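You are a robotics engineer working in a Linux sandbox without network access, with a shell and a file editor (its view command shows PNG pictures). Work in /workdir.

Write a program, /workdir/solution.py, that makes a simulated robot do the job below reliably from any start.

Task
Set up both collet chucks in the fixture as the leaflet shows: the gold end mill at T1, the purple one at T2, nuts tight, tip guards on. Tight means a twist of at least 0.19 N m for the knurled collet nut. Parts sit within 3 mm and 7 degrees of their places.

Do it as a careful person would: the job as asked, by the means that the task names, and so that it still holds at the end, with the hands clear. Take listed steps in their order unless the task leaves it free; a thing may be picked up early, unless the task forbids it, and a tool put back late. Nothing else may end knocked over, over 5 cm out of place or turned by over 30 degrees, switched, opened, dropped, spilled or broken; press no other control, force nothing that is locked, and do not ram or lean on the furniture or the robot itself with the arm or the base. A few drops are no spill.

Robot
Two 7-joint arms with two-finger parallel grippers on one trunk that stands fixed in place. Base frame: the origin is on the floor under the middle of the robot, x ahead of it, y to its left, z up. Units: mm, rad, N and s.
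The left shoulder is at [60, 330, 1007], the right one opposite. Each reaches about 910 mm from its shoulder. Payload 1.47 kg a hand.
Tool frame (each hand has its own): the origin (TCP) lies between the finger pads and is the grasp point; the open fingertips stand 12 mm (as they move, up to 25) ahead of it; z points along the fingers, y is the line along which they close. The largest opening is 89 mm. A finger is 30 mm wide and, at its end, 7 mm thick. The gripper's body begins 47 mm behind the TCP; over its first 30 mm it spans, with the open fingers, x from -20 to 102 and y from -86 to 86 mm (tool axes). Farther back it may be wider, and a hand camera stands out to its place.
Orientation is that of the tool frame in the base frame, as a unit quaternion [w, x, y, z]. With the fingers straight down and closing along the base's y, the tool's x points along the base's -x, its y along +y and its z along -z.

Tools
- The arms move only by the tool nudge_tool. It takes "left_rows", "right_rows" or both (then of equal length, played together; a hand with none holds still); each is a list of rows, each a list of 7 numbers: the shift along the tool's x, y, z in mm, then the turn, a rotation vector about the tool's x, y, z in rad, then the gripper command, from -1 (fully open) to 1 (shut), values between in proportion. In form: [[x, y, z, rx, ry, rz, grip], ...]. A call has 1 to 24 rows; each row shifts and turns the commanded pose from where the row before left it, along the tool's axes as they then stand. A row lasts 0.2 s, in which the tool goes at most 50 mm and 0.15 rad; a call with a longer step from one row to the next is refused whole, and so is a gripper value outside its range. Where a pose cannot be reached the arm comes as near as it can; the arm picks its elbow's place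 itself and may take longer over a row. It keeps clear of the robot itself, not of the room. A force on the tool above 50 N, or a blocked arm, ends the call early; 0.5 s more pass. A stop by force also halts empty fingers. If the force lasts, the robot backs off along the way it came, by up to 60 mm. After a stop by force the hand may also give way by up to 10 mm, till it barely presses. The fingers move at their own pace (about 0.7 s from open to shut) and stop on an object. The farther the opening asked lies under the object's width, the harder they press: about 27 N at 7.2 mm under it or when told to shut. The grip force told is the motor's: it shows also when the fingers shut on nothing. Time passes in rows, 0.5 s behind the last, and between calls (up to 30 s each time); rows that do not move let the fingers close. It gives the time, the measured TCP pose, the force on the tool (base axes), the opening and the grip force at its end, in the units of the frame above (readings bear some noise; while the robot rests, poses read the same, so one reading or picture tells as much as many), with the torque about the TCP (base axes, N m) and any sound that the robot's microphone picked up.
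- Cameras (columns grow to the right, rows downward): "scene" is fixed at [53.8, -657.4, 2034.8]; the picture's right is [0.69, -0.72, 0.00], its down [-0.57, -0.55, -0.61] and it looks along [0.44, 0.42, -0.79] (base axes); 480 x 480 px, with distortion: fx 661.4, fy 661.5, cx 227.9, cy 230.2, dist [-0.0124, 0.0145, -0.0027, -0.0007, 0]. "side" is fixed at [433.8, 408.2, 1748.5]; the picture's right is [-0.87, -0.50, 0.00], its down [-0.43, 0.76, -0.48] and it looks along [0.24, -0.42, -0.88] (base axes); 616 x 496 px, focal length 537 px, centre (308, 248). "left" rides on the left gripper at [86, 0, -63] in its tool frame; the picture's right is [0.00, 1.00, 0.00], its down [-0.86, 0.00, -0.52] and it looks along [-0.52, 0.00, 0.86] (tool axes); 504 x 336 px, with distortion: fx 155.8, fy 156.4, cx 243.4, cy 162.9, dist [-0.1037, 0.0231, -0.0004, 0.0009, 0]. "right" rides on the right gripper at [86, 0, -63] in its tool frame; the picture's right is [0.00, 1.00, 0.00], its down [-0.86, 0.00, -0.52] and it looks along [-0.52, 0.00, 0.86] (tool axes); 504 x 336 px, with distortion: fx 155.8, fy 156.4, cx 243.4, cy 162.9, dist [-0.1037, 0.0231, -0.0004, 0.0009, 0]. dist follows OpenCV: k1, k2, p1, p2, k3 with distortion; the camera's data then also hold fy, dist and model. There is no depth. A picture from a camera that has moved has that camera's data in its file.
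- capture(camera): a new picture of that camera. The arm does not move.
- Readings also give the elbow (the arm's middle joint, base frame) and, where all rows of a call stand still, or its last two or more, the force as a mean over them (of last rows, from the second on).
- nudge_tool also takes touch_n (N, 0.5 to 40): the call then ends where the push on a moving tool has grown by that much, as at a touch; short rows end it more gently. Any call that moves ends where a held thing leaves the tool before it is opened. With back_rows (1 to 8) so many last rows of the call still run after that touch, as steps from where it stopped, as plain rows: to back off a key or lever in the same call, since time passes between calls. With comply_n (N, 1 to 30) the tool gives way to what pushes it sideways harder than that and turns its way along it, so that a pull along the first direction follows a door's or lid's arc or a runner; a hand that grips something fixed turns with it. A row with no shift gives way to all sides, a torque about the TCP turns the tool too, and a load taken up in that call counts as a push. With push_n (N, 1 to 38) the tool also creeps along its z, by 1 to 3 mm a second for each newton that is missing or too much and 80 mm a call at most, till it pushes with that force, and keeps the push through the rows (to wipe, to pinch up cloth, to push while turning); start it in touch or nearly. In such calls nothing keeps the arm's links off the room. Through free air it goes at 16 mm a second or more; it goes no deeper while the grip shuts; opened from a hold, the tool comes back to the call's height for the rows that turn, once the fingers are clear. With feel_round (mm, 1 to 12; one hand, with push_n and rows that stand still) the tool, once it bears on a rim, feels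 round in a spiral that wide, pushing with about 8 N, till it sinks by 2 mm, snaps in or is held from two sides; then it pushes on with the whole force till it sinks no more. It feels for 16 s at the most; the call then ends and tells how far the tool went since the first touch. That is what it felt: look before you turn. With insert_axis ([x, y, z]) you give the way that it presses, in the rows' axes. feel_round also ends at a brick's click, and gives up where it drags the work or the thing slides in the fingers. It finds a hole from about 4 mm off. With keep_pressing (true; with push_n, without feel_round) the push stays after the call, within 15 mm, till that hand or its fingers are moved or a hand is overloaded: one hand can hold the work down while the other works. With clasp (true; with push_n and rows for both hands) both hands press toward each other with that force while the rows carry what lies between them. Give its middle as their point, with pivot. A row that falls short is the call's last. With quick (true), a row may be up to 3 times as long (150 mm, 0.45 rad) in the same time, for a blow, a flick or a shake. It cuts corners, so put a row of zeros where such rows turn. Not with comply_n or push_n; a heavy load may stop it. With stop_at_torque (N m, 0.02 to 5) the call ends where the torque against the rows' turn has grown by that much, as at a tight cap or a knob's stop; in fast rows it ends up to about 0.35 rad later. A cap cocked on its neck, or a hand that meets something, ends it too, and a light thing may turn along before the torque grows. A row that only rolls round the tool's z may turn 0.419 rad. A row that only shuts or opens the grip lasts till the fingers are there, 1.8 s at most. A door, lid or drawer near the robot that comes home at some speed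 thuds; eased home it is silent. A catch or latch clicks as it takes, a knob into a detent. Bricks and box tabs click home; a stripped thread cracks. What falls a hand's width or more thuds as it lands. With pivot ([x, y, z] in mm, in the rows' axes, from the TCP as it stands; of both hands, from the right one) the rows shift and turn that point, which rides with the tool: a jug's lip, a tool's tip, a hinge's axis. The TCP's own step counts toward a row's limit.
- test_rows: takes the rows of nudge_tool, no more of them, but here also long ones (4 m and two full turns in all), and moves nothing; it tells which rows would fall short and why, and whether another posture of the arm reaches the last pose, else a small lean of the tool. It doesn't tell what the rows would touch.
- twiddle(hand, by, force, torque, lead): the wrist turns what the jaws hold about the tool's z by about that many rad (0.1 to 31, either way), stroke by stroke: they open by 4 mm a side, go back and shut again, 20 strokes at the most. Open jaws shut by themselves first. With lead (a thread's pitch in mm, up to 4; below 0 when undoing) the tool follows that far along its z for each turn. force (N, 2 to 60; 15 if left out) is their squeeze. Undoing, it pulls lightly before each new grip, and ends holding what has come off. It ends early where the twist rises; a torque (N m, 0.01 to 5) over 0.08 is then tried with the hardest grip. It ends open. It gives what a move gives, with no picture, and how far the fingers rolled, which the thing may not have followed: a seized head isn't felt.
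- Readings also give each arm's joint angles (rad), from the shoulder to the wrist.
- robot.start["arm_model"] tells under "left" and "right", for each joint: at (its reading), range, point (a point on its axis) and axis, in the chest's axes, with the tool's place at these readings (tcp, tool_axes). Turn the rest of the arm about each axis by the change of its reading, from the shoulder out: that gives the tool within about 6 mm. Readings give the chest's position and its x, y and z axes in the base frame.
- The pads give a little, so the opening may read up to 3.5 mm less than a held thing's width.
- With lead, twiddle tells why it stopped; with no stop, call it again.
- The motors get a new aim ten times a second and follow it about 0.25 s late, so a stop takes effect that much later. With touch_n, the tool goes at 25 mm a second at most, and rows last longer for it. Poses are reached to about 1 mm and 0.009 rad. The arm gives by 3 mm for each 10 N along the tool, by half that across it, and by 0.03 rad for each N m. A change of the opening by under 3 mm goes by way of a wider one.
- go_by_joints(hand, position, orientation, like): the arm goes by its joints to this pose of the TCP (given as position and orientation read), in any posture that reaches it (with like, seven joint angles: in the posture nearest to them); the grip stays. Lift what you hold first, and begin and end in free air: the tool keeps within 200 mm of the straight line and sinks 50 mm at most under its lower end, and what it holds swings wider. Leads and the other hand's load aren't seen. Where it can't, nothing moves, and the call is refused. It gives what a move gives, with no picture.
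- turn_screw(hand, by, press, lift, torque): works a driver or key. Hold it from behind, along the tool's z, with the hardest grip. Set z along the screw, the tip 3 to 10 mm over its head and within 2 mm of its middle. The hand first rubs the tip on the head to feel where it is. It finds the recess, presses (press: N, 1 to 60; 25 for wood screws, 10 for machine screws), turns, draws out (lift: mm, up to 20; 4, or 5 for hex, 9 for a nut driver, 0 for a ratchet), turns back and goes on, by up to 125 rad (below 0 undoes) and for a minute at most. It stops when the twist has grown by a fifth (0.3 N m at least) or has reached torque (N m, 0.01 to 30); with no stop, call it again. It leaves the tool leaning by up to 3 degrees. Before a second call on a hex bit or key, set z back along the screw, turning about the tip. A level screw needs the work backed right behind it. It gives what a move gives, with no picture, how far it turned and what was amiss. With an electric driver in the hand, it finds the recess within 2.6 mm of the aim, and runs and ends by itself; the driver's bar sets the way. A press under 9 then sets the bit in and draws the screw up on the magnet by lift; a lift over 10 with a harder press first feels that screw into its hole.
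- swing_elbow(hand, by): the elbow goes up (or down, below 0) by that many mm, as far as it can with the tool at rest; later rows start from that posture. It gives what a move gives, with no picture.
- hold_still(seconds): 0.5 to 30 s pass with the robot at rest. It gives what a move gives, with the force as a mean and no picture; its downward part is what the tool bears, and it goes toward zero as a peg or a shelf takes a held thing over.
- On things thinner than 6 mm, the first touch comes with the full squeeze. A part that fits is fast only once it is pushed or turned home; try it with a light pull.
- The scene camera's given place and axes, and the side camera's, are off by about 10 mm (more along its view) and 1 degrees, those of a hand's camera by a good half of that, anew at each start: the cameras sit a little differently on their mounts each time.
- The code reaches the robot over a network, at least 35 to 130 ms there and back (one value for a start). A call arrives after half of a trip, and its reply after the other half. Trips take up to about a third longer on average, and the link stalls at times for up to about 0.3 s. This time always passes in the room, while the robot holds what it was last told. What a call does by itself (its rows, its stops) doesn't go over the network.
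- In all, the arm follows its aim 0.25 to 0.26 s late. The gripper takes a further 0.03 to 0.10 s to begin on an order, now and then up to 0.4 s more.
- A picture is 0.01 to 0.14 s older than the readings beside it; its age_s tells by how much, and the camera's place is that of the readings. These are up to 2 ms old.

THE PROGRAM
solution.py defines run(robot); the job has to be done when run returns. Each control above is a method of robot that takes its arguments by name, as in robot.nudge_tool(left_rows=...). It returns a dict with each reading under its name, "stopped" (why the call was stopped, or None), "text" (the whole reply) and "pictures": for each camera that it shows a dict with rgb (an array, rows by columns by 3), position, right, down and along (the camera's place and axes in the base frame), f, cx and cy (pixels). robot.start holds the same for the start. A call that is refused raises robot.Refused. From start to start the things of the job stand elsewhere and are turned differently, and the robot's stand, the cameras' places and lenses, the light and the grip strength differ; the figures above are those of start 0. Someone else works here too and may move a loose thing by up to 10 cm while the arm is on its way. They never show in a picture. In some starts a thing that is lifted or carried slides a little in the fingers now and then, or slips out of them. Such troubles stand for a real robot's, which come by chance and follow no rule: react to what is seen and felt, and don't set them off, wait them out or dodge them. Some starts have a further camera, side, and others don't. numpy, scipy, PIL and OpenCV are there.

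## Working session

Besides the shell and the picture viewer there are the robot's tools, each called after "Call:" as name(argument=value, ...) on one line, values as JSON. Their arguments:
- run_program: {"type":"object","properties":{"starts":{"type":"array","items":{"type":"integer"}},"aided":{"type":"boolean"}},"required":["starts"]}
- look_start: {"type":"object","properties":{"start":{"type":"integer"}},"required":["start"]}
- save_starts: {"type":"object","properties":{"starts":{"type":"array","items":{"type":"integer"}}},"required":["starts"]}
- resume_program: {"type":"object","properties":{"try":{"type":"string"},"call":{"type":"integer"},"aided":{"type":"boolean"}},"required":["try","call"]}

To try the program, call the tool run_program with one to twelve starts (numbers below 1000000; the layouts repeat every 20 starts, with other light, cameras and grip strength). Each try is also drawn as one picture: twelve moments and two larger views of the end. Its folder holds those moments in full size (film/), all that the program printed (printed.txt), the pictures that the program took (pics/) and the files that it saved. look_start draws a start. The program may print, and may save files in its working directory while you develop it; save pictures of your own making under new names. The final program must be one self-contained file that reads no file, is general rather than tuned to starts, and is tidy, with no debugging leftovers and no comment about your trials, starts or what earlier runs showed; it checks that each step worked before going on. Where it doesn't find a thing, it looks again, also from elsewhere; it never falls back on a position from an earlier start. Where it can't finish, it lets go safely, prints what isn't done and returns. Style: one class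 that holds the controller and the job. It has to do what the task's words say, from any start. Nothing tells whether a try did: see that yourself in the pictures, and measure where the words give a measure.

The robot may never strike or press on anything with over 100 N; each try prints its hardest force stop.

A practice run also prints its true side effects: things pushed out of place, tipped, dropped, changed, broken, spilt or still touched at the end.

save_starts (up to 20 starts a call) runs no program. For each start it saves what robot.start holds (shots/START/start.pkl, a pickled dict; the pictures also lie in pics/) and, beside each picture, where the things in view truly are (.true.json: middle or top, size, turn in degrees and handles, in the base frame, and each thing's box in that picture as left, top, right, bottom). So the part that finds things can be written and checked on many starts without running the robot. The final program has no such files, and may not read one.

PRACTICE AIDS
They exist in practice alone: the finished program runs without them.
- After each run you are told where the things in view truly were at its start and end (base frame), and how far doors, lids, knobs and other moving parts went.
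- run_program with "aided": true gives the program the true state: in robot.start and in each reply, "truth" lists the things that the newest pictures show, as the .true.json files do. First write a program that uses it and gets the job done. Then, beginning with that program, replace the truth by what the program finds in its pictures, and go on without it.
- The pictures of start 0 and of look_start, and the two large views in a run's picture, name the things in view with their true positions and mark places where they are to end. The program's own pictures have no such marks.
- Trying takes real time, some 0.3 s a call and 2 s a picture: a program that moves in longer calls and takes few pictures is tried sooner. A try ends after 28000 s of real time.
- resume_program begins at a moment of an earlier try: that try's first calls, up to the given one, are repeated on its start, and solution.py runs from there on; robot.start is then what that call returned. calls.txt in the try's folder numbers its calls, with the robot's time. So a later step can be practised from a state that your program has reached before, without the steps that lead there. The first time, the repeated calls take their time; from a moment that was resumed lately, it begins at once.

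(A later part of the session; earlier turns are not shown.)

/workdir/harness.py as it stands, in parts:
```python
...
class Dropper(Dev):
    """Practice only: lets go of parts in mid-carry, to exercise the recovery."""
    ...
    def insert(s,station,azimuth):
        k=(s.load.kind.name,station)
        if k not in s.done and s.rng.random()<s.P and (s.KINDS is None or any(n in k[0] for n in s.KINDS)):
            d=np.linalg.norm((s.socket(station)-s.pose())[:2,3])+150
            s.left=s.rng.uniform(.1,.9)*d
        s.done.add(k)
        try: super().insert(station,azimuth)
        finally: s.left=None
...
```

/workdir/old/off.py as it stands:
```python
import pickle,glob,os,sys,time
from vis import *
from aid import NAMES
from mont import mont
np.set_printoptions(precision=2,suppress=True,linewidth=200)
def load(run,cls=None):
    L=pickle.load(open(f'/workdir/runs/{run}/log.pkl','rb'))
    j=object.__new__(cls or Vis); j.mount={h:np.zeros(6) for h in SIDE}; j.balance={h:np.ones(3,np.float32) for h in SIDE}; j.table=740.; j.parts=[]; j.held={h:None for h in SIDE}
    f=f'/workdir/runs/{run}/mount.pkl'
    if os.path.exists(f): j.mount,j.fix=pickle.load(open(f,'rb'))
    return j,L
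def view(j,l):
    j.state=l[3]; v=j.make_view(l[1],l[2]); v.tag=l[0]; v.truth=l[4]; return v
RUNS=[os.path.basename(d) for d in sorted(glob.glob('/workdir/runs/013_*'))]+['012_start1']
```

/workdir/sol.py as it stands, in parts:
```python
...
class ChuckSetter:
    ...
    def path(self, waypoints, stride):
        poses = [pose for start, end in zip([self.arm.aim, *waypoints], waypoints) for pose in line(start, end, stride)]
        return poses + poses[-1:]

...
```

```bash
cd /workdir && sed -n 420,800p sol.py
```

```text
    def mark_hand(self, view):
        """Marks where the hand leaves the picture open."""
        inner = self.gap() / 2
        tip, knuckle_y, knuckle_z = self.finger_geometry(self.gap())
        finger = [box((-15, 15), (inner, inner + 7), (tip, tip - 16)), box((-15, 15), (inner, inner + 13), (tip - 15, tip - 45)),
                  np.vstack([box((-14, 14), (inner, inner + 20), (tip - 42, tip - 65)),
                             box((-12, 12), (knuckle_y, inner), (knuckle_z, -75))])]
        hidden = np.zeros(view.rgb.shape[:2], np.uint8)
        for points in [box((-22, 24), (-54, 54), (-46, -52))] + [piece * (1, side, 1) for piece in finger for side in (-1, 1)]:
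            cv2.fillConvexPoly(hidden, cv2.convexHull(self.project(view, apply(self.pose(), points)).round().astype(np.int32)), 1)
        view.open = 1.0 - cv2.dilate(hidden, np.ones((3, 3), np.uint8)).astype(np.float32)

    @staticmethod
    def read_colours(view):
        """Notes how much each pixel looks like a thing and like each colour, and where the bench is."""
        r, g, b = cv2.split(view.rgb)
        total = r + g + b + 30
        green, warm, light = (2 * g - r - b) / total, (r - b) / total, (r + g + b) / 350
        thing = 1 - soft(green, 0.085, 0.07) * soft(-warm, -0.04, 0.08) * soft(warm, -0.12, 0.06) * soft(light, 0.4, 0.2)
        purple = soft(0.5 * warm - green, 0.03, 0.08)
        yellow, blue = soft(warm, 0.11, 0.16), soft(-warm - 0.5 * green, 0.12, 0.16) * (1 - purple)
        plain = thing * (1 - yellow) * (1 - blue) * (1 - purple)
        likeness = {
            'yellow': 2 * yellow - 1, 'blue': 2 * blue - 1, 'purple': 1.6 * purple - 0.3,
            'yellow ring': 0.6 * thing + 1.2 * soft(warm, 0.1, 0.18) - 0.8,
            'blue ring': 0.6 * thing + 1.2 * soft(-warm - 0.5 * green, 0.06, 0.14) * (1 - purple) - 0.8,
            'steel': 0.3 * thing + 0.6 * plain - 0.3, 'hole': 1.2 * soft(-light, -0.75, 0.5) - 0.6,
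            'dark': 2 * plain * soft(-light, -1.05, 0.5) - 1, 'white': 2 * plain * soft(light, 0.8, 0.5) - 1,
            'bright': plain * (0.3 + 1.4 * soft(light, 0.75, 0.4)) - 0.7,
            'paper': thing * (1 + soft(light, 0.8, 0.5)) - 1, 'seen': np.ones_like(thing)}
        bench = np.zeros(thing.shape, np.uint8)
        bare = cv2.findNonZero(cv2.erode((thing < 0.3).astype(np.uint8), np.ones((5, 5), np.uint8)))
        if bare is not None:
            cv2.fillConvexPoly(bench, cv2.convexHull(bare), 1)
        view.thing, view.bench, view.likeness = thing, bench * view.open, np.dstack([likeness[colour] for colour in COLOURS])

    def paint(self, view, shape, pose, canvas, corner=(0, 0), zoom=1.0):
        """Draws a shape at a pose, each piece with the number of its colour, the far ones first."""
        eye = (view.camera[:3, 3] - pose[:3, 3]) @ pose[:3, 2]
        pixels = ((self.project(view, apply(pose, shape.points)) - corner + 0.5) * zoom * 16 - 8).astype(np.int32)
        for k in np.argsort(-np.abs(shape.levels - eye)):
            rows, colour, facing = shape.pieces[k]
            if facing * (eye - shape.levels[k]) >= 0:
                cv2.fillConvexPoly(canvas, cv2.convexHull(pixels[rows]), colour, cv2.LINE_8, 4)
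        return canvas

    def unexplained(self, view, known):
        """The part of the bench in a picture that no known thing covers."""
        covered = np.zeros(view.bench.shape, np.uint8)
        for thing in known:
            self.paint(view, thing.kind.shape, thing.pose, covered)
        return view.bench * (covered == 0)

    def matcher(self, views, shape, pose, slack, known=None):
        """A function that tells how well the shape fits the pictures at poses near this one: score and area seen.

        With a list of known things, only the bench between them counts.
        """
        windows = []
        for view in views:
            pixels = self.project(view, (apply(pose, shape.points[::3])[:, None] + box(*[(-slack, slack)] * 3)).reshape(-1, 3))
            low, high = np.clip([pixels.min(0) - 2, pixels.max(0) + 3], 0, view.open.shape[::-1]).astype(int)
            if min(high - low) > 4:
                zoom, crop = max(1, min(4, int(150 / max(high - low)))), np.s_[low[1]:high[1], low[0]:high[0]]
                counts = view.open if known is None else self.unexplained(view, known)
                maps = [cv2.resize(plane * counts[crop] / zoom ** 2, None, fx=zoom, fy=zoom)
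                        for plane in np.moveaxis(view.likeness[crop], 2, 0)]
                windows.append((view, low, zoom, np.array([0 * maps[0], *maps])))

        def match(trial):
            score = area = 0.0
            for view, corner, zoom, maps in windows:
                colours = self.paint(view, shape, trial, np.zeros(maps.shape[1:], np.uint8), corner, zoom).ravel()
                inside, flat = np.flatnonzero(colours), maps.reshape(len(maps), -1)
                score += flat[colours[inside], inside].sum()
                area += flat[-1, inside].sum()
            return score, area
        return match

    def fit_shape(self, views, shape, pose, free, first=4.0, last=0.2, known=None):
        """Climbs from a pose to the best fit along the free axes, in strides from first to last."""
        match = self.matcher(views, shape, pose, 3 * first, known)
        middle = shape.points.mean(0)
        lever = np.linalg.norm(shape.points - middle, axis=1).max()
        best, stride = match(pose), first
        while stride >= last:
            improved = False
            for axis in free:
                for step in np.outer((stride, -stride), np.eye(6)[axis]):
                    centre = apply(pose, middle)
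                    trial = stepped(frame(centre), step / (1, 1, 1, lever, lever, lever)) @ frame(-centre) @ pose
                    result = match(trial)
                    if result[0] > best[0]:
                        pose, best, improved = trial, result, True
                        break
            stride /= 1 if improved else 2
        return Record(pose=pose, score=best[0], area=best[1], quality=best[0] / (best[1] + 5))

    def hole_contrast(self, views, shape, pose, shifts):
        """For each shift of the pose, how clearly the shape's holes are darker than their rims, from -1 to 1."""
        contrasts = []
        for view, (rows, _, facing) in itertools.product(views, shape.pieces):
            circle = apply(pose, shape.points[rows])
            centre = circle.mean(0)
            if facing * (view.camera[:3, 3] - centre) @ pose[:3, 2] > 0:
                outward = 1.2 * (circle - centre) / np.linalg.norm(circle[0] - centre)
                rim, hole = [cv2.remap(view.rgb.mean(2), self.project(view, (points + shifts[:, None]).reshape(-1, 3))
                                       .astype(np.float32).reshape(len(shifts), -1, 2), None, cv2.INTER_LINEAR)
                             for points in (circle + outward, circle - outward)]
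                contrasts.append(np.clip(np.log((rim + 10) / (hole + 10)) / 0.15, -1, 1).mean(1))
        return np.mean(contrasts, axis=0) if contrasts else np.zeros(len(shifts))

    def spots(self, view, colour, height, known, least):
        """Where the three largest unexplained patches of a colour lie, if they are at that height."""
        mask = (view.likeness[..., COLOURS.index(colour)] > 0) & (self.unexplained(view, known) > 0)
        _, _, stats, centres = cv2.connectedComponentsWithStats(
            cv2.erode(mask.astype(np.uint8), np.ones((2, 2), np.uint8)), connectivity=4)
        order = [k for k in 1 + np.argsort(-stats[1:, cv2.CC_STAT_AREA])[:3] if stats[k, cv2.CC_STAT_AREA] >= least]
        return self.on_level(view, centres[order], height) if order else np.zeros((0, 3))

    # ------------------------------------------------------------- calibration

    def find_fixture(self, views):
        """The fixture's rough pose, from its blue plate as the two cameras see it."""
        sight_lines = [[(view.camera[:3, 3], point) for point in self.spots(view, 'blue', 0, (), 30)] for view in views]
        found = []
        for (eye_a, a), (eye_b, b) in itertools.product(*sight_lines):
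            (s, t), *_ = np.linalg.lstsq(np.c_[a - eye_a, eye_b - b], eye_b - eye_a, rcond=None)
            point = eye_a + s * (a - eye_a)
            if np.linalg.norm(point - eye_b - t * (b - eye_b)) < 40 and s > 0.1:
                found += [self.fit_shape(views, FIXTURE.shape, frame(point - 20 * UP) @ spin(angle), (X, Y, Z, YAW), 16, 0.5, ())
                          for angle in (0, 45, 90, 135)]
        best = max(found, key=lambda sighting: sighting.score, default=None)
        return best.pose if best and best.quality > 0.2 else None

    @staticmethod
    def rims(fixture):
        """Points on the inner and outer rims of both sockets, clear of the keys, with their tangents."""
        angles = np.radians(np.r_[np.arange(32, 149, 4), np.arange(212, 329, 4)])
        points = [ring(radius, FIXTURE.height, angles) + (side * SOCKET_SPACING / 2, 0, 0)
                  for side in (1, -1) for radius in (32.2, 17.6)]
        tangents = [ring(way, 0, angles + np.pi / 2) for way in (-1, 1, -1, 1)]
        return apply(fixture, np.vstack(points)), np.vstack(tangents) @ fixture[:3, :3].T

    def edges(self, view, points, tangents, window):
        """The strongest bright-to-dark edge across each point: its pixel, the normal there, and whether it is usable."""
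        pixels = self.project(view, points)
        along = self.project(view, points + 0.1 * tangents) - pixels
        normals = np.c_[along[:, 1], -along[:, 0]] / (np.linalg.norm(along, axis=1)[:, None] + 1e-9)
        offsets = np.arange(-window - 0.5, window + 0.51, 0.25)
        samples = (pixels[:, None] + normals[:, None] * offsets[:, None]).astype(np.float32)
        profile = cv2.remap(view.rgb, samples, None, cv2.INTER_CUBIC)
        change, offsets = profile[:, 4:] - profile[:, :-4], offsets[2:-2]
        contrast = np.linalg.norm(change, axis=2) * (change[..., 0] < 0)
        best = np.argmax(contrast * np.exp(-(offsets / window) ** 2 / 3), axis=1)
        near = np.abs(offsets - offsets[best][:, None]) < 0.8
        weights = near * np.maximum(contrast - 0.7 * contrast[np.arange(len(best)), best][:, None], 0) + 1e-9
        found = pixels + normals * ((weights @ offsets) / weights.sum(1))[:, None]
        usable = cv2.remap(view.open, pixels[None].astype(np.float32), None, cv2.INTER_LINEAR)[0] > 0.9
        return found, normals, usable & (contrast.max(1) > 8)

    def fit_rims(self, views, level_known=False):
        """Fits the fixture's pose and the camera's true seat on the hand to the socket rims. Returns the share that fits."""
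        arm = self.arm
        for window in (9, 7, 5, 4, 3, 2, 2, 1.5, 1.5):
            found = [self.edges(view, *self.rims(arm.fixture), window) for view in views]

            def misses(values):
                points = self.rims(arm.fixture @ frame(values[:3]) @ spin(values[3]))[0]
                pixels = np.concatenate([((self.project(view, points[ok], values[4:]) - edge[ok]) * normals[ok]).sum(1)
                                         for view, (edge, normals, ok) in zip(views, found)])
                damped = np.sign(pixels) * np.sqrt(np.log1p((pixels / max(0.3, window / 5)) ** 2))
                return np.r_[damped, values[4:7] / 3, values[7:] / 0.005, values[2] * 100 * level_known]

            result = least_squares(misses, np.r_[np.zeros(4), arm.mount], x_scale='jac', max_nfev=12)
            arm.fixture, arm.mount = arm.fixture @ frame(result.x[:3]) @ spin(result.x[3]), result.x[4:]
        return np.mean(np.abs(result.fun) < 1)

    def feel_level(self):
        """Corrects the fixture's height by touching the nearer socket's rim with the shut fingertips."""
        socket = min((self.socket(station)[:3, 3] for station in (0, 1)), key=lambda point: np.linalg.norm(point - self.arm.shoulder))
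        azimuth = heading(self.arm.fixture[:3, 1] * np.sign(self.arm.fixture[0, 1]))
        edge = np.array([-FINGER_HALF_WIDTH, 0, self.finger_geometry(0)[0]])
        pose = tool_at(socket, azimuth, 26)
        pose = frame(socket + spin(azimuth)[:3, 0] * -25 - apply(pose, edge)) @ pose
        self.set_opening(0)
        self.travel(lift(35) @ pose)
        self.go(lift(20) @ pose, stride=6)
        if not self.touch(lift(-28) @ pose, 3, stride=1):
            raise Setback('the socket could not be felt')
        self.arm.fixture = lift(apply(self.pose(), edge)[2] - socket[2]) @ self.arm.fixture
        self.withdraw()

    def calibrate(self):
        """Measures the fixture from several sides, and turns its frame so that x points to T1 with its yellow label."""
        arm, views = self.arm, []
        for height in (180, 200):
            rim = arm.fixture[:3, 3] + FIXTURE.height * UP
            for turn, back, aside in ((-50, 25, 0), (-15, 30, 90), (0, 130, 0), (20, 30, -90), (55, 25, 0)):
                self.travel(self.viewpoint(rim, (-back, -arm.side * aside, height), 31, arm.side * turn))
                views.append(self.look())
            arm.fixture = self.fit_shape(views, FIXTURE.shape, arm.fixture, (X, Y, Z, YAW), 8, 0.5).pose
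            if self.fit_rims(views) > 0.5:
                break
        else:
            raise Setback('the sockets could not be measured')
        self.feel_level()
        self.fit_rims(views, level_known=True)
        feet = [lift(-FIXTURE.height) @ self.socket(station) for station in (0, 1)]
        yellow = [sum(self.matcher(views, LABEL, foot, 0)(foot)) for foot in feet]
        if yellow[1] > yellow[0]:
            arm.fixture = arm.fixture @ spin(180)

    def get_bearings(self):
        for self.arm in self.arms:
            self.go_home()
        for shift in ((0, 0, 0), (60, -100, 30), (0, 60, 80)):
            views = []
            for self.arm in self.arms:
                self.go(frame(np.multiply(shift, (1, self.arm.side, 1))) @ self.home_pose())
                views.append(self.look())
                self.go_home()
            fixture = self.find_fixture(views)
            if fixture is not None:
                break
        else:
            raise Setback('the fixture was not found')
        for arm in self.arms:
            arm.fixture = fixture
        self.furniture = [Record(kind=FIXTURE, pose=fixture)]
        for arm in self.arms[::-1]:
            self.use(arm)
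            self.calibrate()
        self.furniture[0].pose = self.arm.fixture

    # ------------------------------------------------------------------ survey

    def bearing(self, point, arm=None):
        return heading(point - (arm or self.arm).shoulder)

    def viewpoint(self, point, offset, tilt, turn=0.0):
        """A tool pose whose camera is at an offset from a point: ahead, to the left and up, as the hand faces."""
        azimuth = self.bearing(point) + turn
        pose = tool_at(point, azimuth, tilt)
        pose[:3, 3] = point + spin(azimuth)[:3, :3] @ offset - pose[:3, :3] @ CAMERA
        return self.raised(pose)

    def survey(self, turn=0.0):
        """Looks over the whole bench with both hands, and finds the stands and the loose parts anew."""
        views = []
        for arm in sorted(self.arms, key=lambda arm: arm is not self.arm):
            self.use(arm)
            for back, aside in ((40, 90), (120, 260)):
                self.travel(self.viewpoint(arm.fixture[:3, 3] + (-back, arm.side * aside, 0), (0, 0, 320), 26, turn))
                views.append(self.look())
        self.take_stock(views)

    def take_stock(self, views):
        """Finds the furnishings and the parts in them, then explains what is left over, trying first the places known so far."""
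        earlier = [part for part in self.loose if part.support == 'table']
        del self.furniture[1:]
        self.loose = [part for part in self.loose if part.support == 'station']
        for kind in (LEAFLET, CHUCK_STAND, MILL_STAND):
            self.find_furnishing(views, kind)
        sightings = [self.in_stand(views, kind, stand.pose @ frame(place))
                     for stand in self.furniture[1:] for place in stand.kind.places for kind in stand.kind.holds]
        self.accept([sighting for sighting in sightings if sighting.kind is not CHUCK or sighting.quality > 0.45])
        while self.missing():
            known, kinds = self.known(), {kind.name: kind for kind in self.missing()}.values()
            guesses = [(kind, point, 3.0 if kind is CHUCK else 1.0) for point in self.leftovers(views) for kind in kinds]
            guesses += [(part.kind, self.middle(part), 1.6) for part in earlier if part.kind in kinds]
            sightings = [self.on_table(self.best_views(views, point, known), kind, point, known) for kind, point, _ in guesses]
            for sighting, (_, _, odds) in zip(sightings, guesses):
                sighting.score *= odds
            if not self.accept(sightings):
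                break

    def known(self, without=None):
        return [thing for thing in self.furniture + self.loose + self.fitted if thing is not without]

    def missing(self):
        kinds = list(PARTS)
        for part in self.loose + self.fitted:
            kinds.remove(part.kind)
        return kinds

    def find_furnishing(self, views, kind):
        known = self.known()
        points = [point for view in views for point in self.spots(view, kind.colour, self.table + kind.height / 2, known, 150)]
        points = [point for k, point in enumerate(points) if all(np.linalg.norm(point - other) > 40 for other in points[:k])]
        found = [self.fit_shape(views, kind.shape, frame(point - UP * kind.height / 2) @ spin(angle), (X, Y, YAW), 16, 4, known)
                 for point in points for angle in ((-135, -90, -45) if kind is LEAFLET else (0, 45, 90, 135))]
        best = max(found, key=lambda sighting: sighting.score, default=None)
        if best and best.quality > 0.3:
            self.furniture.append(Record(kind=kind, pose=self.fit_shape(views, kind.shape, best.pose, (X, Y, YAW), 2, 0.25, known).pose))

    def leftovers(self, views):
        """Places on the bench where the views agree on something that is not known yet."""
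        xs, ys = np.arange(-300, 240, 3.0), np.arange(-600, 600, 3.0)
        clear = [cv2.erode(self.unexplained(view, self.known()), np.ones((3, 3), np.uint8)) for view in views]
        weight = 0
        for height in (33, 18, 5):
            grid, seen, filled = box(xs, ys, [height]) + self.arm.fixture[:3, 3], 0, 0
            for view, counts in zip(views, clear):
                pixels = self.project(view, grid).astype(np.float32).reshape(len(xs), len(ys), 2)
                seen = seen + cv2.remap(counts, pixels, None, cv2.INTER_LINEAR)
                filled = filled + cv2.remap(counts * view.thing, pixels, None, cv2.INTER_LINEAR)
            weight = np.maximum(weight, filled * (filled > 0.7 * seen) * (seen > (0.9 if height < 10 else 1.9)))
        count, labels = cv2.connectedComponents(cv2.morphologyEx((weight > 0).astype(np.uint8), cv2.MORPH_OPEN, np.ones((2, 2), np.uint8)))
        patches = sorted((weight.ravel() * (labels.ravel() == k) for k in range(1, count)), key=np.sum, reverse=True)
        points, columns = [np.average(grid, 0, patch) for patch in patches if patch.sum() > 8], self.obstacles()
        return [point for point in points if self.clearance(point[None], columns) > 3][:14]

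    def best_views(self, views, point, known=()):
        """The two nearest views in which a point is not hidden."""
        def rank(view):
            pixel = self.project(view, point[None])[None].astype(np.float32)
            hidden = cv2.remap(self.unexplained(view, known), pixel, None, cv2.INTER_LINEAR)[0, 0] < 0.5
            return hidden, np.linalg.norm(view.camera[:3, 3] - point)
        return sorted(views, key=rank)[:2]

    def in_stand(self, views, kind, pose):
        found = self.fit_shape(self.best_views(views, apply(pose, UP * kind.height)), kind.crown, pose, (X, Y), 2)
        return Record(kind=kind, support='stand', **vars(found))

    def on_table(self, views, kind, point, known):
        """The best fit of a kind of part near a point on the table: lying or, if it is squat, upright or upside down."""
        spot = frame((*point[:2], self.table))
        lying = [self.lying_at(spot @ spin(angle) @ frame((along * kind.height, 0, 0)), kind, 0)
                 for angle in range(0, 360, 20) for along in (-0.15, 0, 0.15)]
        lying.sort(key=self.matcher(views, kind.shape, lying[0], 0.7 * kind.height, known), reverse=True)
        opposite = next(pose for pose in lying if pose[:3, 2] @ lying[0][:3, 2] < 0)
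        starts = [(pose, (X, Y, YAW), 0.96) for pose in (lying[0], opposite)]
        if kind.height < 4 * kind.radius:
            starts += [(spot, (X, Y), 1.05), (self.flipped(spot, kind), (X, Y), 1.0)]
        fits = [(self.fit_shape(views, kind.shape, pose, free, max(4, kind.height / 15), 0.5, known), odds) for pose, free, odds in starts]
        return Record(kind=kind, support='table', **vars(max(fits, key=lambda fit: fit[0].score * fit[1])[0]))

    @staticmethod
    def lying_at(spot, kind, azimuth):
        return spot @ lift(kind.bed) @ spin(azimuth, kind.lean) @ lift(-kind.height / 2)

    @staticmethod
    def flipped(pose, kind):
        return pose @ lift(kind.height) @ spin(0, 180)

    def accept(self, sightings):
        """Takes the best sightings as the parts that are missing, one for each place. Returns whether there were any."""
        before = len(self.loose)
        for sighting in sorted(sightings, key=lambda sighting: -sighting.score):
            apart = all(np.linalg.norm(self.middle(sighting) - self.middle(part)) > 0.4 * part.kind.height + sighting.kind.radius
                        for part in self.loose[before:])
            if apart and sighting.kind in self.missing() and self.convincing(sighting):
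                self.loose.append(sighting)
        return len(self.loose) > before

    @staticmethod
    def middle(part):
        return apply(part.pose, UP * part.kind.height / 2)

    @staticmethod
    def convincing(sighting):
        return sighting.area > 20 and sighting.quality > 0.13

    def look_from(self, point, direction):
        """A close picture of a point, from its far side (direction 0), its left (90) or its right (-90)."""
        ahead, aside, _ = spin(direction)[:3, 0]
        tilt = np.clip(np.linalg.norm((point - self.arm.shoulder)[:2]) / 10 - 46, 6, 30)
        back = 115 * np.tan(np.radians(tilt - 13)) * abs(aside)
        self.travel(self.viewpoint(point, (95 * ahead - back, 95 * aside, 115), tilt, 6 * aside))
        return self.look()

    def look_round(self, point):
        return [self.look_from(point, 90 * side) for side in (self.arm.side, -self.arm.side)]

    def examine(self, part):
        """Looks closely how a part stands or lies on the table; one that lies is looked at from one end too."""
        kind, point, known = part.kind, self.middle(part), self.known(without=part)
        self.use_nearest(point)
        views = self.look_round(point)
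```

```bash
cd /workdir && sed -n 800,1190p sol.py
```

```text
        views = self.look_round(point)
        found = self.on_table(views, kind, point, known)
        direction = wrap(2 * (heading(found.pose[:3, 2]) - self.bearing(point))) / 2
        if self.convincing(found) and lies(found.pose) and abs(direction) < 55:
            views.append(self.look_from(self.middle(found), direction))
            found = self.on_table(views, kind, self.middle(found), known)
        if not self.convincing(found):
            raise Setback('the %s is no longer where it was' % kind.name)
        part.pose = found.pose
        if kind is NUT:
            shifts = box(*[np.arange(-3, 4)] * 3)
            part.pose = max(found.pose, self.flipped(found.pose, kind), key=lambda pose: self.hole_contrast(views, kind.shape, pose, shifts).max())

    def refine(self, part):
        """Measures a loose part anew from where the hand is, one that lies only across its length. Returns the shift."""
        shape = part.kind.shape if part.support == 'table' else part.kind.crown
        found = self.fit_shape([self.look()], shape, part.pose, (X, Y, YAW) if lies(part.pose) else (X, Y))
        found.kind = part.kind
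        if not self.convincing(found) or np.linalg.norm(self.middle(found) - self.middle(part)) > 10:
            raise Setback('the %s is no longer where it was' % part.kind.name)
        if lies(part.pose):
            axis = found.pose[:3, 2] * (1, 1, 0)
            found.pose = frame(axis * (axis @ (self.middle(part) - self.middle(found)))) @ found.pose
        shift, part.pose = found.pose @ np.linalg.inv(part.pose), found.pose
        return shift

    def inspect(self, kind, station):
        """Looks from two sides for a part on its station. Returns how far from its seat it stands."""
        seat = self.socket(station) @ lift(kind.seat)
        views = self.look_round(apply(seat, UP * kind.height))
        if kind is CHUCK:
            shifts = box(np.arange(-3, 4), np.arange(-3, 4), np.arange(-4, 17, 0.5))
            found = zip(self.hole_contrast(views, kind.crown, seat, shifts), shifts)
        else:
            fits = [self.fit_shape(views, kind.crown, lift(height) @ seat, (X, Y, Z), 2) for height in np.linspace(0, kind.entry * 0.75, 4)]
            found = [(fit.quality, (fit.pose - seat)[:3, 3]) for fit in fits]
        found = [(quality, offset) for quality, offset in found if np.hypot(*offset[:2]) < 9 and offset[2] > -9]
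        quality, offset = max(found, key=lambda sighting: sighting[0], default=(0, None))
        if quality < kind.proof:
            raise Setback('the %s is not on its station' % kind.name)
        return offset

    # ---------------------------------------------------------------- planning

    def socket(self, station, arm=None):
        """The middle of the rim of T1 (station 0) or T2 (station 1), as an arm has measured it."""
        return (arm or self.arm).fixture @ frame(((0.5 - station) * SOCKET_SPACING, 0, FIXTURE.height))

    def strain(self, arm, pose):
        """How awkward a tool pose is for an arm; infinite where the wrist is out of reach."""
        axis = pose[:3, 2]
        reach = pose[:3, 3] - 247 * axis - arm.shoulder + np.outer((0, 100), UP)
        across = reach - np.outer(reach @ axis, axis)
        stretch = np.linalg.norm(reach - 76 * across / np.linalg.norm(across, axis=1)[:, None], axis=1).max()
        twist = abs(wrap(azimuth_of(pose) - self.bearing(pose[:3, 3], arm)))
        if stretch > LONGEST_STRETCH:
            return np.inf
        return (max(stretch - 600, 0) / 20) ** 2 + (twist / 50) ** 2 + max(-arm.side * pose[1, 3], 0) / 40

    def pad_height(self, tilt, gap):
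        """How high over the table the pads are when the fingertips touch it."""
        return FINGER_HALF_WIDTH * abs(np.sin(np.radians(tilt))) + (self.finger_geometry(gap)[0] - PAD) * np.cos(np.radians(tilt))

    def over_table(self, pose, gap):
        return apply(pose, self.hand_points(gap))[:, 2].min() - self.table

    def grasps(self, arm, part):
        """Ways to hold a part: the tool's pose, the opening, the cost, and whether the part can be fitted like that."""
        kind, bearing = part.kind, self.bearing(self.middle(part), arm)
        if lies(part.pose):
            yield from self.side_grasps(part)
        elif part.pose[2, 2] < 0:
            point = frame((*self.middle(part)[:2], self.table + self.pad_height(55, kind.width) + 2))
            back = np.array([min(kind.radius - self.pad_height(-35, kind.width), 0), 0, 0])
            for azimuth in bearing + np.r_[-120:-49:10, 50:121:10]:
                yield Record(pose=tool_at(apply(point @ spin(azimuth), back), azimuth, 55), gap=kind.width, cost=0, fits=False)
        else:
            for tilt, azimuth in itertools.product((24, 28, 32, 36, 42), bearing + np.r_[-90:91:10]):
                yield Record(pose=tool_at(apply(part.pose, UP * kind.grip), azimuth, tilt), gap=kind.width, cost=(tilt - 24) / 8, fits=True)

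    def side_grasps(self, part):
        """Ways to hold a part that lies. The hand may be tilted along the part and rolled round it, as long as the pads still bite."""
        kind, axis = part.kind, part.pose[:3, 2]
        for grip, turn, tilt, roll in itertools.product((kind.side_grip, *kind.spare_grips), (0, 180),
                                                        (-30, -22, -15, -10, 0, 15, 25, 35, 45), (0, -10, 10, -15, 15, -25, 25)):
            rolled = frame(apply(part.pose, UP * grip), Rotation.from_rotvec(axis * np.radians(roll)).as_matrix())
            pose = rolled @ tool_at((0, 0, 0), heading(axis) + turn, tilt)
            rise = max(-self.over_table(pose, kind.side_width), 0) / rolled[2, 2]
            bite = self.pad_height(tilt, kind.side_width) - rise
            if bite > 1.8:
                yield Record(pose=frame(rise * rolled[:3, 2]) @ pose, gap=kind.side_width, cost=abs(tilt + 15) / 15 + abs(roll) / 10 + 15 / bite,
                             fits=grip == kind.side_grip and 0 < self.slope(np.linalg.inv(pose) @ part.pose) < 81 and bite > 3.5)

    @staticmethod
    def slope(hold):
        """The tilt that the tool has when the part that it holds is upright."""
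        return np.degrees(np.arctan2(hold[0, 2], -hold[2, 2]))

    def placing(self, hold, foot, azimuth, lean=0.0):
        """The tool pose that puts the held part's foot at a point, with the part leaning towards the azimuth."""
        pose = tool_at(foot, azimuth, self.slope(hold) - lean)
        return frame(foot - (pose @ hold)[:3, 3]) @ pose

    def cost(self, arm, pose, opening, columns):
        """What speaks against a tool pose: the arm's strain, and nearness to the columns."""
        strain = self.strain(arm, pose)
        room = self.clearance(apply(pose, self.hand_points(opening)), columns) if np.isfinite(strain) else 0
        return strain + (max(22 - room, 0) / 6) ** 2 if room > 2 else np.inf

    def plans(self, part, station):
        """Grasps, best first, each with its arm and with the tool's pose at the station; None if the part has to be laid down first."""
        columns, plans = self.obstacles(without=part), []
        for arm in self.arms:
            seat = apply(self.socket(station, arm), UP * part.kind.seat)
            beside = columns[np.linalg.norm(columns[:, :2] - seat[:2], axis=1) > 30]
            for grasp in self.grasps(arm, part):
                grasp.arm, grasp.opening, grasp.place = arm, grasp.gap + (13 if lies(part.pose) else 20), None
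                grasp.cost += self.cost(arm, grasp.pose, grasp.opening, columns)
                if grasp.fits and np.isfinite(grasp.cost):
                    places = [self.placing(np.linalg.inv(grasp.pose) @ part.pose, seat, self.bearing(seat, arm) + turn)
                              for turn in ((0, -10, 10, -20, 20) if lies(part.pose) else (0,))]
                    costs = [self.cost(arm, place, grasp.opening, beside) for place in places]
                    grasp.place = places[np.argmin(costs)]
                grasp.cost += 12 if grasp.place is None else min(costs)
                plans.append(grasp)
        return sorted((plan for plan in plans if np.isfinite(plan.cost)), key=lambda plan: plan.cost)

    def plan(self, part, station):
        """The best grasp that its arm can reach."""
        for plan in self.plans(part, station)[:25]:
            self.use(plan.arm)
            way = [lift(80) @ plan.pose, plan.pose, lift(80) @ plan.pose]
            if self.in_reach(way + ([lift(125) @ plan.place, plan.place] if part.pose[2, 2] > 0.7 else [])):
                return plan
        raise Setback('there is no way to grasp the ' + part.kind.name)

    def resting_place(self):
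        """A tool pose that lays the held part on a free spot, turned so that a second grasp can bring it upright."""
        part, kind, columns, places = self.load, self.load.kind, self.obstacles(), []
        way = np.sign(self.slope(part.hold))
        for spot in box(np.arange(-170, 1, 28), np.arange(-40, 401, 40) * self.arm.side, [0]) + self.arm.fixture[:3, 3]:
            for azimuth in self.bearing(spot) + np.array((-100, -70, 70, 100)):
                lying = self.lying_at(frame(spot), kind, azimuth + 90 * (1 - way))
                place = self.placing(part.hold, lying[:3, 3], azimuth, way * kind.lean)
                second = tool_at(apply(lying, UP * kind.side_grip) + 12 * UP, heading(lying[:3, 2]), -15)
                cost = sum(self.cost(self.arm, pose, kind.side_width + 40, columns) for pose in (place, second))
                if np.isfinite(cost) and self.clearance(apply(lying, kind.shape.points), columns) > 25:
                    way_there = step_between(self.arm.aim, place)
                    places.append((cost + np.linalg.norm(way_there[:3]) / 150 + np.linalg.norm(way_there[3:]) / 2, place))
        for _, place in sorted(places, key=lambda place: place[0])[:25]:
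            if self.in_reach([lift(60) @ self.arm.aim, lift(80) @ place, place]):
                return place
        raise Setback('there is no room to lay the %s down' % kind.name)

    # ---------------------------------------------------------------- handling

    def check_load(self):
        if self.load and self.gap() < self.load.gap - 4:
            raise Setback('the %s slipped out of the fingers' % self.load.kind.name)

    def close_on(self, kind, width):
        self.set_opening(0)
        if abs(self.gap() - width) > 3:
            self.set_opening(width + 20)
            raise Setback('the fingers missed the ' + kind.name)

    def pick(self, part, plan):
        """Comes down on a part, measuring it on the way, and grips it. A thin one that lies is taken with the tips on the table."""
        self.travel(self.raised(lift(55) @ plan.pose))
        grasp = self.refine(part) @ plan.pose
        self.set_opening(plan.opening)
        self.go(self.raised(lift(25) @ grasp, plan.opening), stride=15)
        grasp = self.refine(part) @ grasp
        skims = self.over_table(grasp, plan.gap) < 1
        self.go(lift(7 * skims) @ grasp, stride=5, touch_n=10)
        if np.linalg.norm(apply(self.refine(part), grasp[:3, 3]) - grasp[:3, 3]) > 3:
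            raise Setback('the %s is moving' % part.kind.name)
        if skims:
            self.touch(lift(-5) @ grasp, 3, stride=1)
            level = self.over_table(self.pose(), self.gap())
            if level > 4:
                raise Setback('the fingers landed on something')
            part.pose = lift(level) @ part.pose
            self.play([lift(level) @ grasp], trust=0)
        self.close_on(part.kind, plan.gap)
        part.grasp, part.gap, part.hold = self.pose(), self.gap(), np.linalg.inv(self.pose()) @ part.pose
        part.hold[1, 3] = 0
        self.load = part

    def release(self):
        """Lets the held part go and draws the hand up."""
        gap, self.load = self.load.gap, None
        if self.pose()[2, 3] > self.arm.aim[2, 3] + 3:
            self.play([self.pose()], trust=0)
        self.set_opening(gap + 16)
        self.withdraw()

    def put_down(self, place):
        """Lowers the held part until it or the hand touches, and lets it go."""
        part = self.load
        self.travel(lift(self.headroom([place], self.outline())) @ place)
        self.touch(lift(-4) @ place, 6, stride=2)
        part.pose = self.pose() @ part.hold
        self.release()

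    def withdraw(self):
        self.go(self.raised(lift(20) @ self.arm.aim), stride=15)
        self.set_opening(OPEN)

    def carry_to(self, place):
        """Brings a small part low over the open bench to the front of its station, so that it would not fall far."""
        if self.load.support != 'station' and self.load.kind is not CHUCK:
            point = place[:3, 3] - 120 * spin(azimuth_of(place))[:3, 0]
            pose = tool_at((*point[:2], self.table), azimuth_of(place), min(self.slope(self.load.hold), 30))
            self.travel(lift(self.headroom([pose], self.outline())) @ pose)

    def insert(self, station, azimuth):
        """Lowers the held part onto its station by touch, feeling round for the way in if it meets a rim."""
        part, kind = self.load, self.load.kind
        seat = apply(self.socket(station), UP * kind.seat)
        place = self.placing(part.hold, seat, azimuth)
        self.carry_to(place)
        self.travel(lift(kind.entry + 22) @ place)
        self.go(lift(kind.entry + 16) @ place, stride=4)
        self.touch(lift(-8) @ place, 12)
        if self.pose()[2, 3] - place[2, 3] > kind.entered:
            self.play([self.arm.aim] * 2, trust=1, feel_round=4, push_n=10, insert_axis=(-self.arm.aim[2, :3]).tolist())
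            self.check_load()
        if self.pose()[2, 3] - place[2, 3] > max(kind.entered, 13):
            raise Setback('the %s did not go in' % kind.name)

    def let_go(self):
        """After a setback, puts what the hand still holds back where it was, and draws the hand up."""
        part = self.load
        if part is None:
            return self.withdraw()
        try:
            self.check_load()
            self.put_down(part.grasp)
        except Setback:
            part.support = 'table'
            if self.load:
                self.release()

    # ------------------------------------------------------------------- steps

    def fetch(self, part, station):
        """Takes a part into the hand so that it can be fitted, turning it on the table first if need be. Returns the plan."""
        for _ in range(3):
            if part.support == 'table':
                self.examine(part)
            plan = self.plan(part, station)
            self.pick(part, plan)
            if plan.place is not None:
                return plan
            self.put_down(self.resting_place())
            part.support = 'table'
        raise Setback('the %s could not be turned upright' % part.kind.name)

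    def fit(self, kind, station):
        """Brings a part of this kind to its station, and looks whether it sits there."""
        parts = [part for part in self.loose if part.kind is kind]
        if not parts:
            raise Setback('no %s was found' % kind.name)
        seat = self.socket(station) @ lift(kind.seat)
        part = min(parts, key=lambda part: np.linalg.norm(self.middle(part) - seat[:3, 3]) + 500 * (part.pose[2, 2] < 0.7))
        plan = self.fetch(part, station)
        try:
            self.insert(station, azimuth_of(plan.place))
            self.release()
        except Setback as setback:
            self.report(setback)
            self.let_go()
        part.pose, part.support = seat, None
        offset = self.inspect(kind, station)
        part.pose, part.support = frame(offset) @ seat, 'station'
        if np.linalg.norm(offset) > (12 if kind is CHUCK else 4):
            raise Setback('the %s does not sit right' % kind.name)
        part.pose = seat
        self.loose = [other for other in self.loose if other is not part]
        self.fitted.append(part)

    def take_hold(self, kind, station, height):
        """Grips a fitted part that stands so far over its seat, at the start of a clockwise stroke."""
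        point = apply(self.socket(station), UP * (kind.seat + height + kind.grip))
        grasp = tool_at(point, self.bearing(point) + 45, 28)
        self.travel(self.raised(grasp))
        self.set_opening(kind.width + 14)
        self.go(grasp, stride=10)
        self.close_on(kind, kind.width)

    def stroke(self, station, stride, sink, torque):
        """Turns the gripped part clockwise by a quarter, unless it resists with that torque. Returns whether it did."""
        return bool(self.play(arc(self.arm.aim, self.socket(station)[:3, 3], -90, stride, sink), trust=0, stop_at_torque=torque))

    def go_back(self, kind, station, height):
        """Opens the fingers, swings them back for the next stroke and grips again."""
        point = apply(self.socket(station), UP * (kind.seat + height + kind.grip))
        self.set_opening(kind.width + 14)
        azimuth = self.bearing(point) + 45
        swing = arc(self.arm.aim, point, wrap(azimuth - azimuth_of(self.arm.aim)), 7.5)
        self.go(*swing[:-1], tool_at(point, azimuth, 28), trust=0.4)
        self.close_on(kind, kind.width)

    def twist(self, station):
        """The torque with which the gripped part resists being turned clockwise."""
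        lever = (self.pose()[:3, 3] - self.socket(station)[:3, 3]) / 1000
        return self.reading('moment')[2] + np.cross(lever, self.reading('wrist_force'))[2]

    def key_in(self, station):
        """Turns a chuck under a light push until its slots drop over the socket's keys."""
        self.use_nearest(self.socket(station)[:3, 3])
        self.take_hold(CHUCK, station, 4)
        for _ in range(3):
            self.go(lift(-2.5) @ self.arm.aim, trust=0)
            if self.stroke(station, 2, 0, 0.35):
                self.play(arc(self.arm.aim, self.socket(station)[:3, 3], 1.5, 1), trust=0)
                self.touch(lift(-10) @ self.arm.aim, 12)
                break
            self.go_back(CHUCK, station, 4)
        self.set_opening(CHUCK.width + 16)
        self.withdraw()
        if self.inspect(CHUCK, station)[2] > 2.5:
            raise Setback('the chuck did not drop onto its keys')

    def tighten(self, station):
        """Runs a nut down stroke by stroke, then turns it on in small steps until the twist shows it tight."""
        self.use_nearest(self.socket(station)[:3, 3])
        self.take_hold(NUT, station, 0)
        for quarter in range(1, 4 * NUT_TURNS + 7):
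            if self.stroke(station, 4, NUT_PITCH / 4, 0.2):
                break
            self.go_back(NUT, station, -NUT_PITCH * min(quarter / 4, NUT_TURNS))
        self.go_back(NUT, station, -NUT_PITCH * NUT_TURNS)
        twist = 0.0
        for _ in range(20):
            self.play(arc(self.arm.aim, self.socket(station)[:3, 3], -4, 2), trust=0)
            twist = max(twist, self.twist(station))
            if twist > NUT_TWIST:
                break
        self.set_opening(NUT.width + 14)
        self.withdraw()
        if twist < LEAST_TWIST or self.inspect(NUT, station)[2] > 2.5 - NUT_PITCH * NUT_TURNS:
            raise Setback('the nut did not get tight')

    # ----------------------------------------------------------------- the job

    @staticmethod
    def report(text):
        print(text)

    def persist(self, step, *arguments):
        """Tries a step until it works, looking over the bench again after each setback. Returns whether it did."""
        for turn in (0, 25, -25, 0, 40, -40, 0, 15, -15, 0):
            try:
                step(*arguments)
                return True
            except (Setback, self.robot.Refused) as setback:
                self.report(setback)
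                self.let_go()
                self.survey(turn)
        return False

    def run(self):
        steps = [step for station in (1, 0) for step in (('chuck', self.fit, CHUCK, station), ('chuck keyed', self.key_in, station))]
        steps += [(kinds[station].name, self.fit, kinds[station], station) for kinds in (COLLETS, MILLS) for station in (0, 1)]
        steps += [step for station in (1, 0) for step in (('nut', self.fit, NUT, station), ('nut tight', self.tighten, station))]
        steps += [(GUARDS[station].name, self.fit, GUARDS[station], station) for station in (0, 1)]
        undone = list(steps)
        try:
            self.get_bearings()
            self.survey()
            given_up = set()
            for step in steps:
                if step[-1] not in given_up and self.persist(*step[1:]):
                    undone.remove(step)
                else:
                    given_up.add(step[-1])
            self.park()
        except (Setback, self.robot.Refused) as setback:
            self.report(setback)
        if undone:
            print('Not done: ' + ', '.join('T%d %s' % (station + 1, name) for name, *_, station in undone))


def run(robot):
    ChuckSetter(robot).run()
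```

```bash
cd /workdir && cat brief.py && cat > solution.py <<'E'
import sys; sys.path.insert(0,'/workdir')
import harness
harness.Dropper.KINDS=['collet','mill','nut','guard']
harness.Dropper.P=0.6
def run(robot): harness.run(robot,harness.Dropper)
E
```

```text
import sys,glob,re
for d in sorted(glob.glob('runs/%s_*'%sys.argv[1])):
    print('==',d,open(d+'/printed.txt').read().strip()[-200:])
    L=open(d+'/dev.txt').read().split('\n'); step="";n=0
    for l in L:
        if l.startswith('STEP'): step=l; n=0
        if re.search('SETBACK|DROP|Trace|Error|END|RELAY|FEEL|MISSING|heard',l) or ('examine' in l and ('lying' in l or 'inverted' in l or 'tilt 0 ' not in l)):
            n+=1
            if n==1 and 'END' not in l: print(step)
            if n<=int(sys.argv[2]) or 'END' in l: print(re.sub(r'stock (#\d+).*MISSING',r'  stock \1 MISSING',re.sub(r' \[[^\]]*\] [\d.]+$','',l))[:150])
```

Call:
run_program(starts=[3,5,6,7], aided=true)

```text
start 3: the program ran to its end; ended at 1606 s after 995 calls; force stops 0; side effects: none; picture: runs/026_start3/film.png
truly, at the start (base frame, mm): collet chuck middle [730.0, 251.0, 807.0], turned -51.0 degrees; yellow ringed collet middle [576.0, -183.0, 758.0], turned 74.0 degrees; gold coated end mill middle [719.0, -215.0, 779.0], turned 101.0 degrees; yellow tip guard middle [538.0, -290.0, 752.0], turned 67.0 degrees; collet chuck middle [695.0, 168.0, 807.0], turned -9.0 degrees; blue ringed collet middle [560.0, -229.0, 758.0], turned 82.0 degrees; purple coated end mill middle [730.0, -270.0, 782.0], turned 141.0 degrees; blue tip guard middle [650.0, -251.0, 752.0], turned 67.0 degrees; knurled collet nut middle [583.0, 134.0, 751.0], turned 118.0 degrees; knurled collet nut middle [535.0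, 288.0, 751.0], turned 71.0 degrees
truly, at the end (base frame, mm): 
Not done: T2 blue tip guard

start 5: the program ran to its end; ended at 1565 s after 986 calls; force stops 0; side effects: none; picture: runs/026_start5/film.png
truly, at the start (base frame, mm): collet chuck middle [685.0, 248.0, 807.0], turned -4.0 degrees; yellow ringed collet middle [633.0, -184.0, 758.0], turned 64.0 degrees; gold coated end mill middle [753.0, -279.0, 779.0], turned 69.0 degrees; yellow tip guard middle [579.0, -305.0, 752.0], turned 71.0 degrees; collet chuck middle [722.0, 165.0, 807.0], turned 38.0 degrees; blue ringed collet middle [722.0, -407.0, 758.0], turned 83.0 degrees; purple coated end mill middle [733.0, -331.0, 782.0], turned 109.0 degrees; blue tip guard middle [526.0, -326.0, 752.0], turned 73.0 degrees; knurled collet nut middle [542.0, 47.0, 751.0], turned 94.0 degrees; knurled collet nut middle [542.0, 285.0, 751.0], turned 121.0 degrees
truly, at the end (base frame, mm): 
Not done: T2 blue tip guard

start 6: the program ran to its end; ended at 1034 s after 658 calls; force stops 0; side effects: none; picture: runs/026_start6/film.png
truly, at the start (base frame, mm): collet chuck middle [680.0, 240.0, 807.0], turned -18.0 degrees; yellow ringed collet middle [592.0, -176.0, 758.0], turned 104.0 degrees; gold coated end mill middle [721.0, -279.0, 779.0], turned 126.0 degrees; yellow tip guard middle [620.0, -313.0, 752.0], turned 128.0 degrees; collet chuck middle [695.0, 151.0, 807.0], turned 24.0 degrees; blue ringed collet middle [701.0, -409.0, 758.0], turned 85.0 degrees; purple coated end mill middle [754.0, -324.0, 782.0], turned 166.0 degrees; blue tip guard middle [585.0, -410.0, 752.0], turned 81.0 degrees; knurled collet nut middle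 [551.0, 39.0, 751.0], turned 94.0 degrees; knurled collet nut middle [571.0, 308.0, 751.0], turned 99.0 degrees; chuck stand middle [687.0, 195.0, 777.0], turned -80.0 degrees
truly, at the end (base frame, mm): collet chuck middle [723.0, 5.0, 817.0], turned -92.0 degrees; yellow ringed collet middle [723.0, 4.0, 868.0], turned 116.0 degrees; gold coated end mill middle [723.0, 4.0, 883.0], turned -118.0 degrees; yellow tip guard middle [723.0, 4.0, 906.0], turned 167.0 degrees; collet chuck middle [723.0, -114.0, 817.0], turned -90.0 degrees; blue ringed collet middle [723.0, -114.0, 868.0], turned 94.0 degrees; purple coated end mill middle [598.0, -109.0, 746.0], turned -176.0 degrees; blue tip guard middle [585.0, -410.0, 752.0], turned 81.0 degrees; knurled collet nut middle [723.0, 5.0, 876.0], turned 105.0 degrees; knurled collet nut middle [571.0, 308.0, 751.0], turned 99.0 degrees; chuck stand middle [687.0, 195.0, 777.0], turned -80.0 degrees; end mill stand middle [738.0, -301.0, 755.0], turned -54.0 degrees
Not done: T2 purple end mill, T2 nut, T2 nut tight, T2 blue tip guard

start 7: the program ran to its end; ended at 1057 s after 644 calls; force stops 0; side effects: none; picture: runs/026_start7/film.png
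truly, at the start (base frame, mm): collet chuck middle [687.0, 274.0, 807.0], turned -10.0 degrees; yellow ringed collet middle [607.0, -204.0, 758.0], turned 55.0 degrees; gold coated end mill middle [768.0, -345.0, 779.0], turned 67.0 degrees; yellow tip guard middle [606.0, -312.0, 752.0], turned 95.0 degrees; collet chuck middle [715.0, 189.0, 807.0], turned 32.0 degrees; blue ringed collet middle [658.0, -338.0, 758.0], turned 98.0 degrees; purple coated end mill middle [746.0, -396.0, 782.0], turned 107.0 degrees; blue tip guard middle [569.0, -376.0, 752.0], turned 112.0 degrees; knurled collet nut middle [540.0, 42.0, 751.0], turned 103.0 degrees; knurled collet nut middle [580.0, 278.0, 751.0], turned 108.0 degrees
truly, at the end (base frame, mm): collet chuck middle [723.0, 5.0, 817.0], turned -92.0 degrees; yellow ringed collet middle [724.0, 5.0, 868.0], turned 25.0 degrees; gold coated end mill middle [724.0, 5.0, 883.0], turned 101.0 degrees; yellow tip guard middle [724.0, 5.0, 906.0], turned 124.0 degrees; collet chuck middle [723.0, -114.0, 817.0], turned -92.0 degrees; blue ringed collet middle [723.0, -114.0, 868.0], turned 180.0 degrees; purple coated end mill middle [723.0, -114.0, 886.0], turned 126.0 degrees; blue tip guard middle [723.0, -114.0, 913.0], turned 132.0 degrees; knurled collet nut middle [723.0, -114.0, 876.0], turned 3.0 degrees; knurled collet nut middle [723.0, 5.0, 876.0], turned 86.0 degrees; chuck stand middle [701.0, 231.0, 777.0], turned -72.0 degrees; end mill stand middle [756.0, -370.0, 755.0], turned -113.0 degrees
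```

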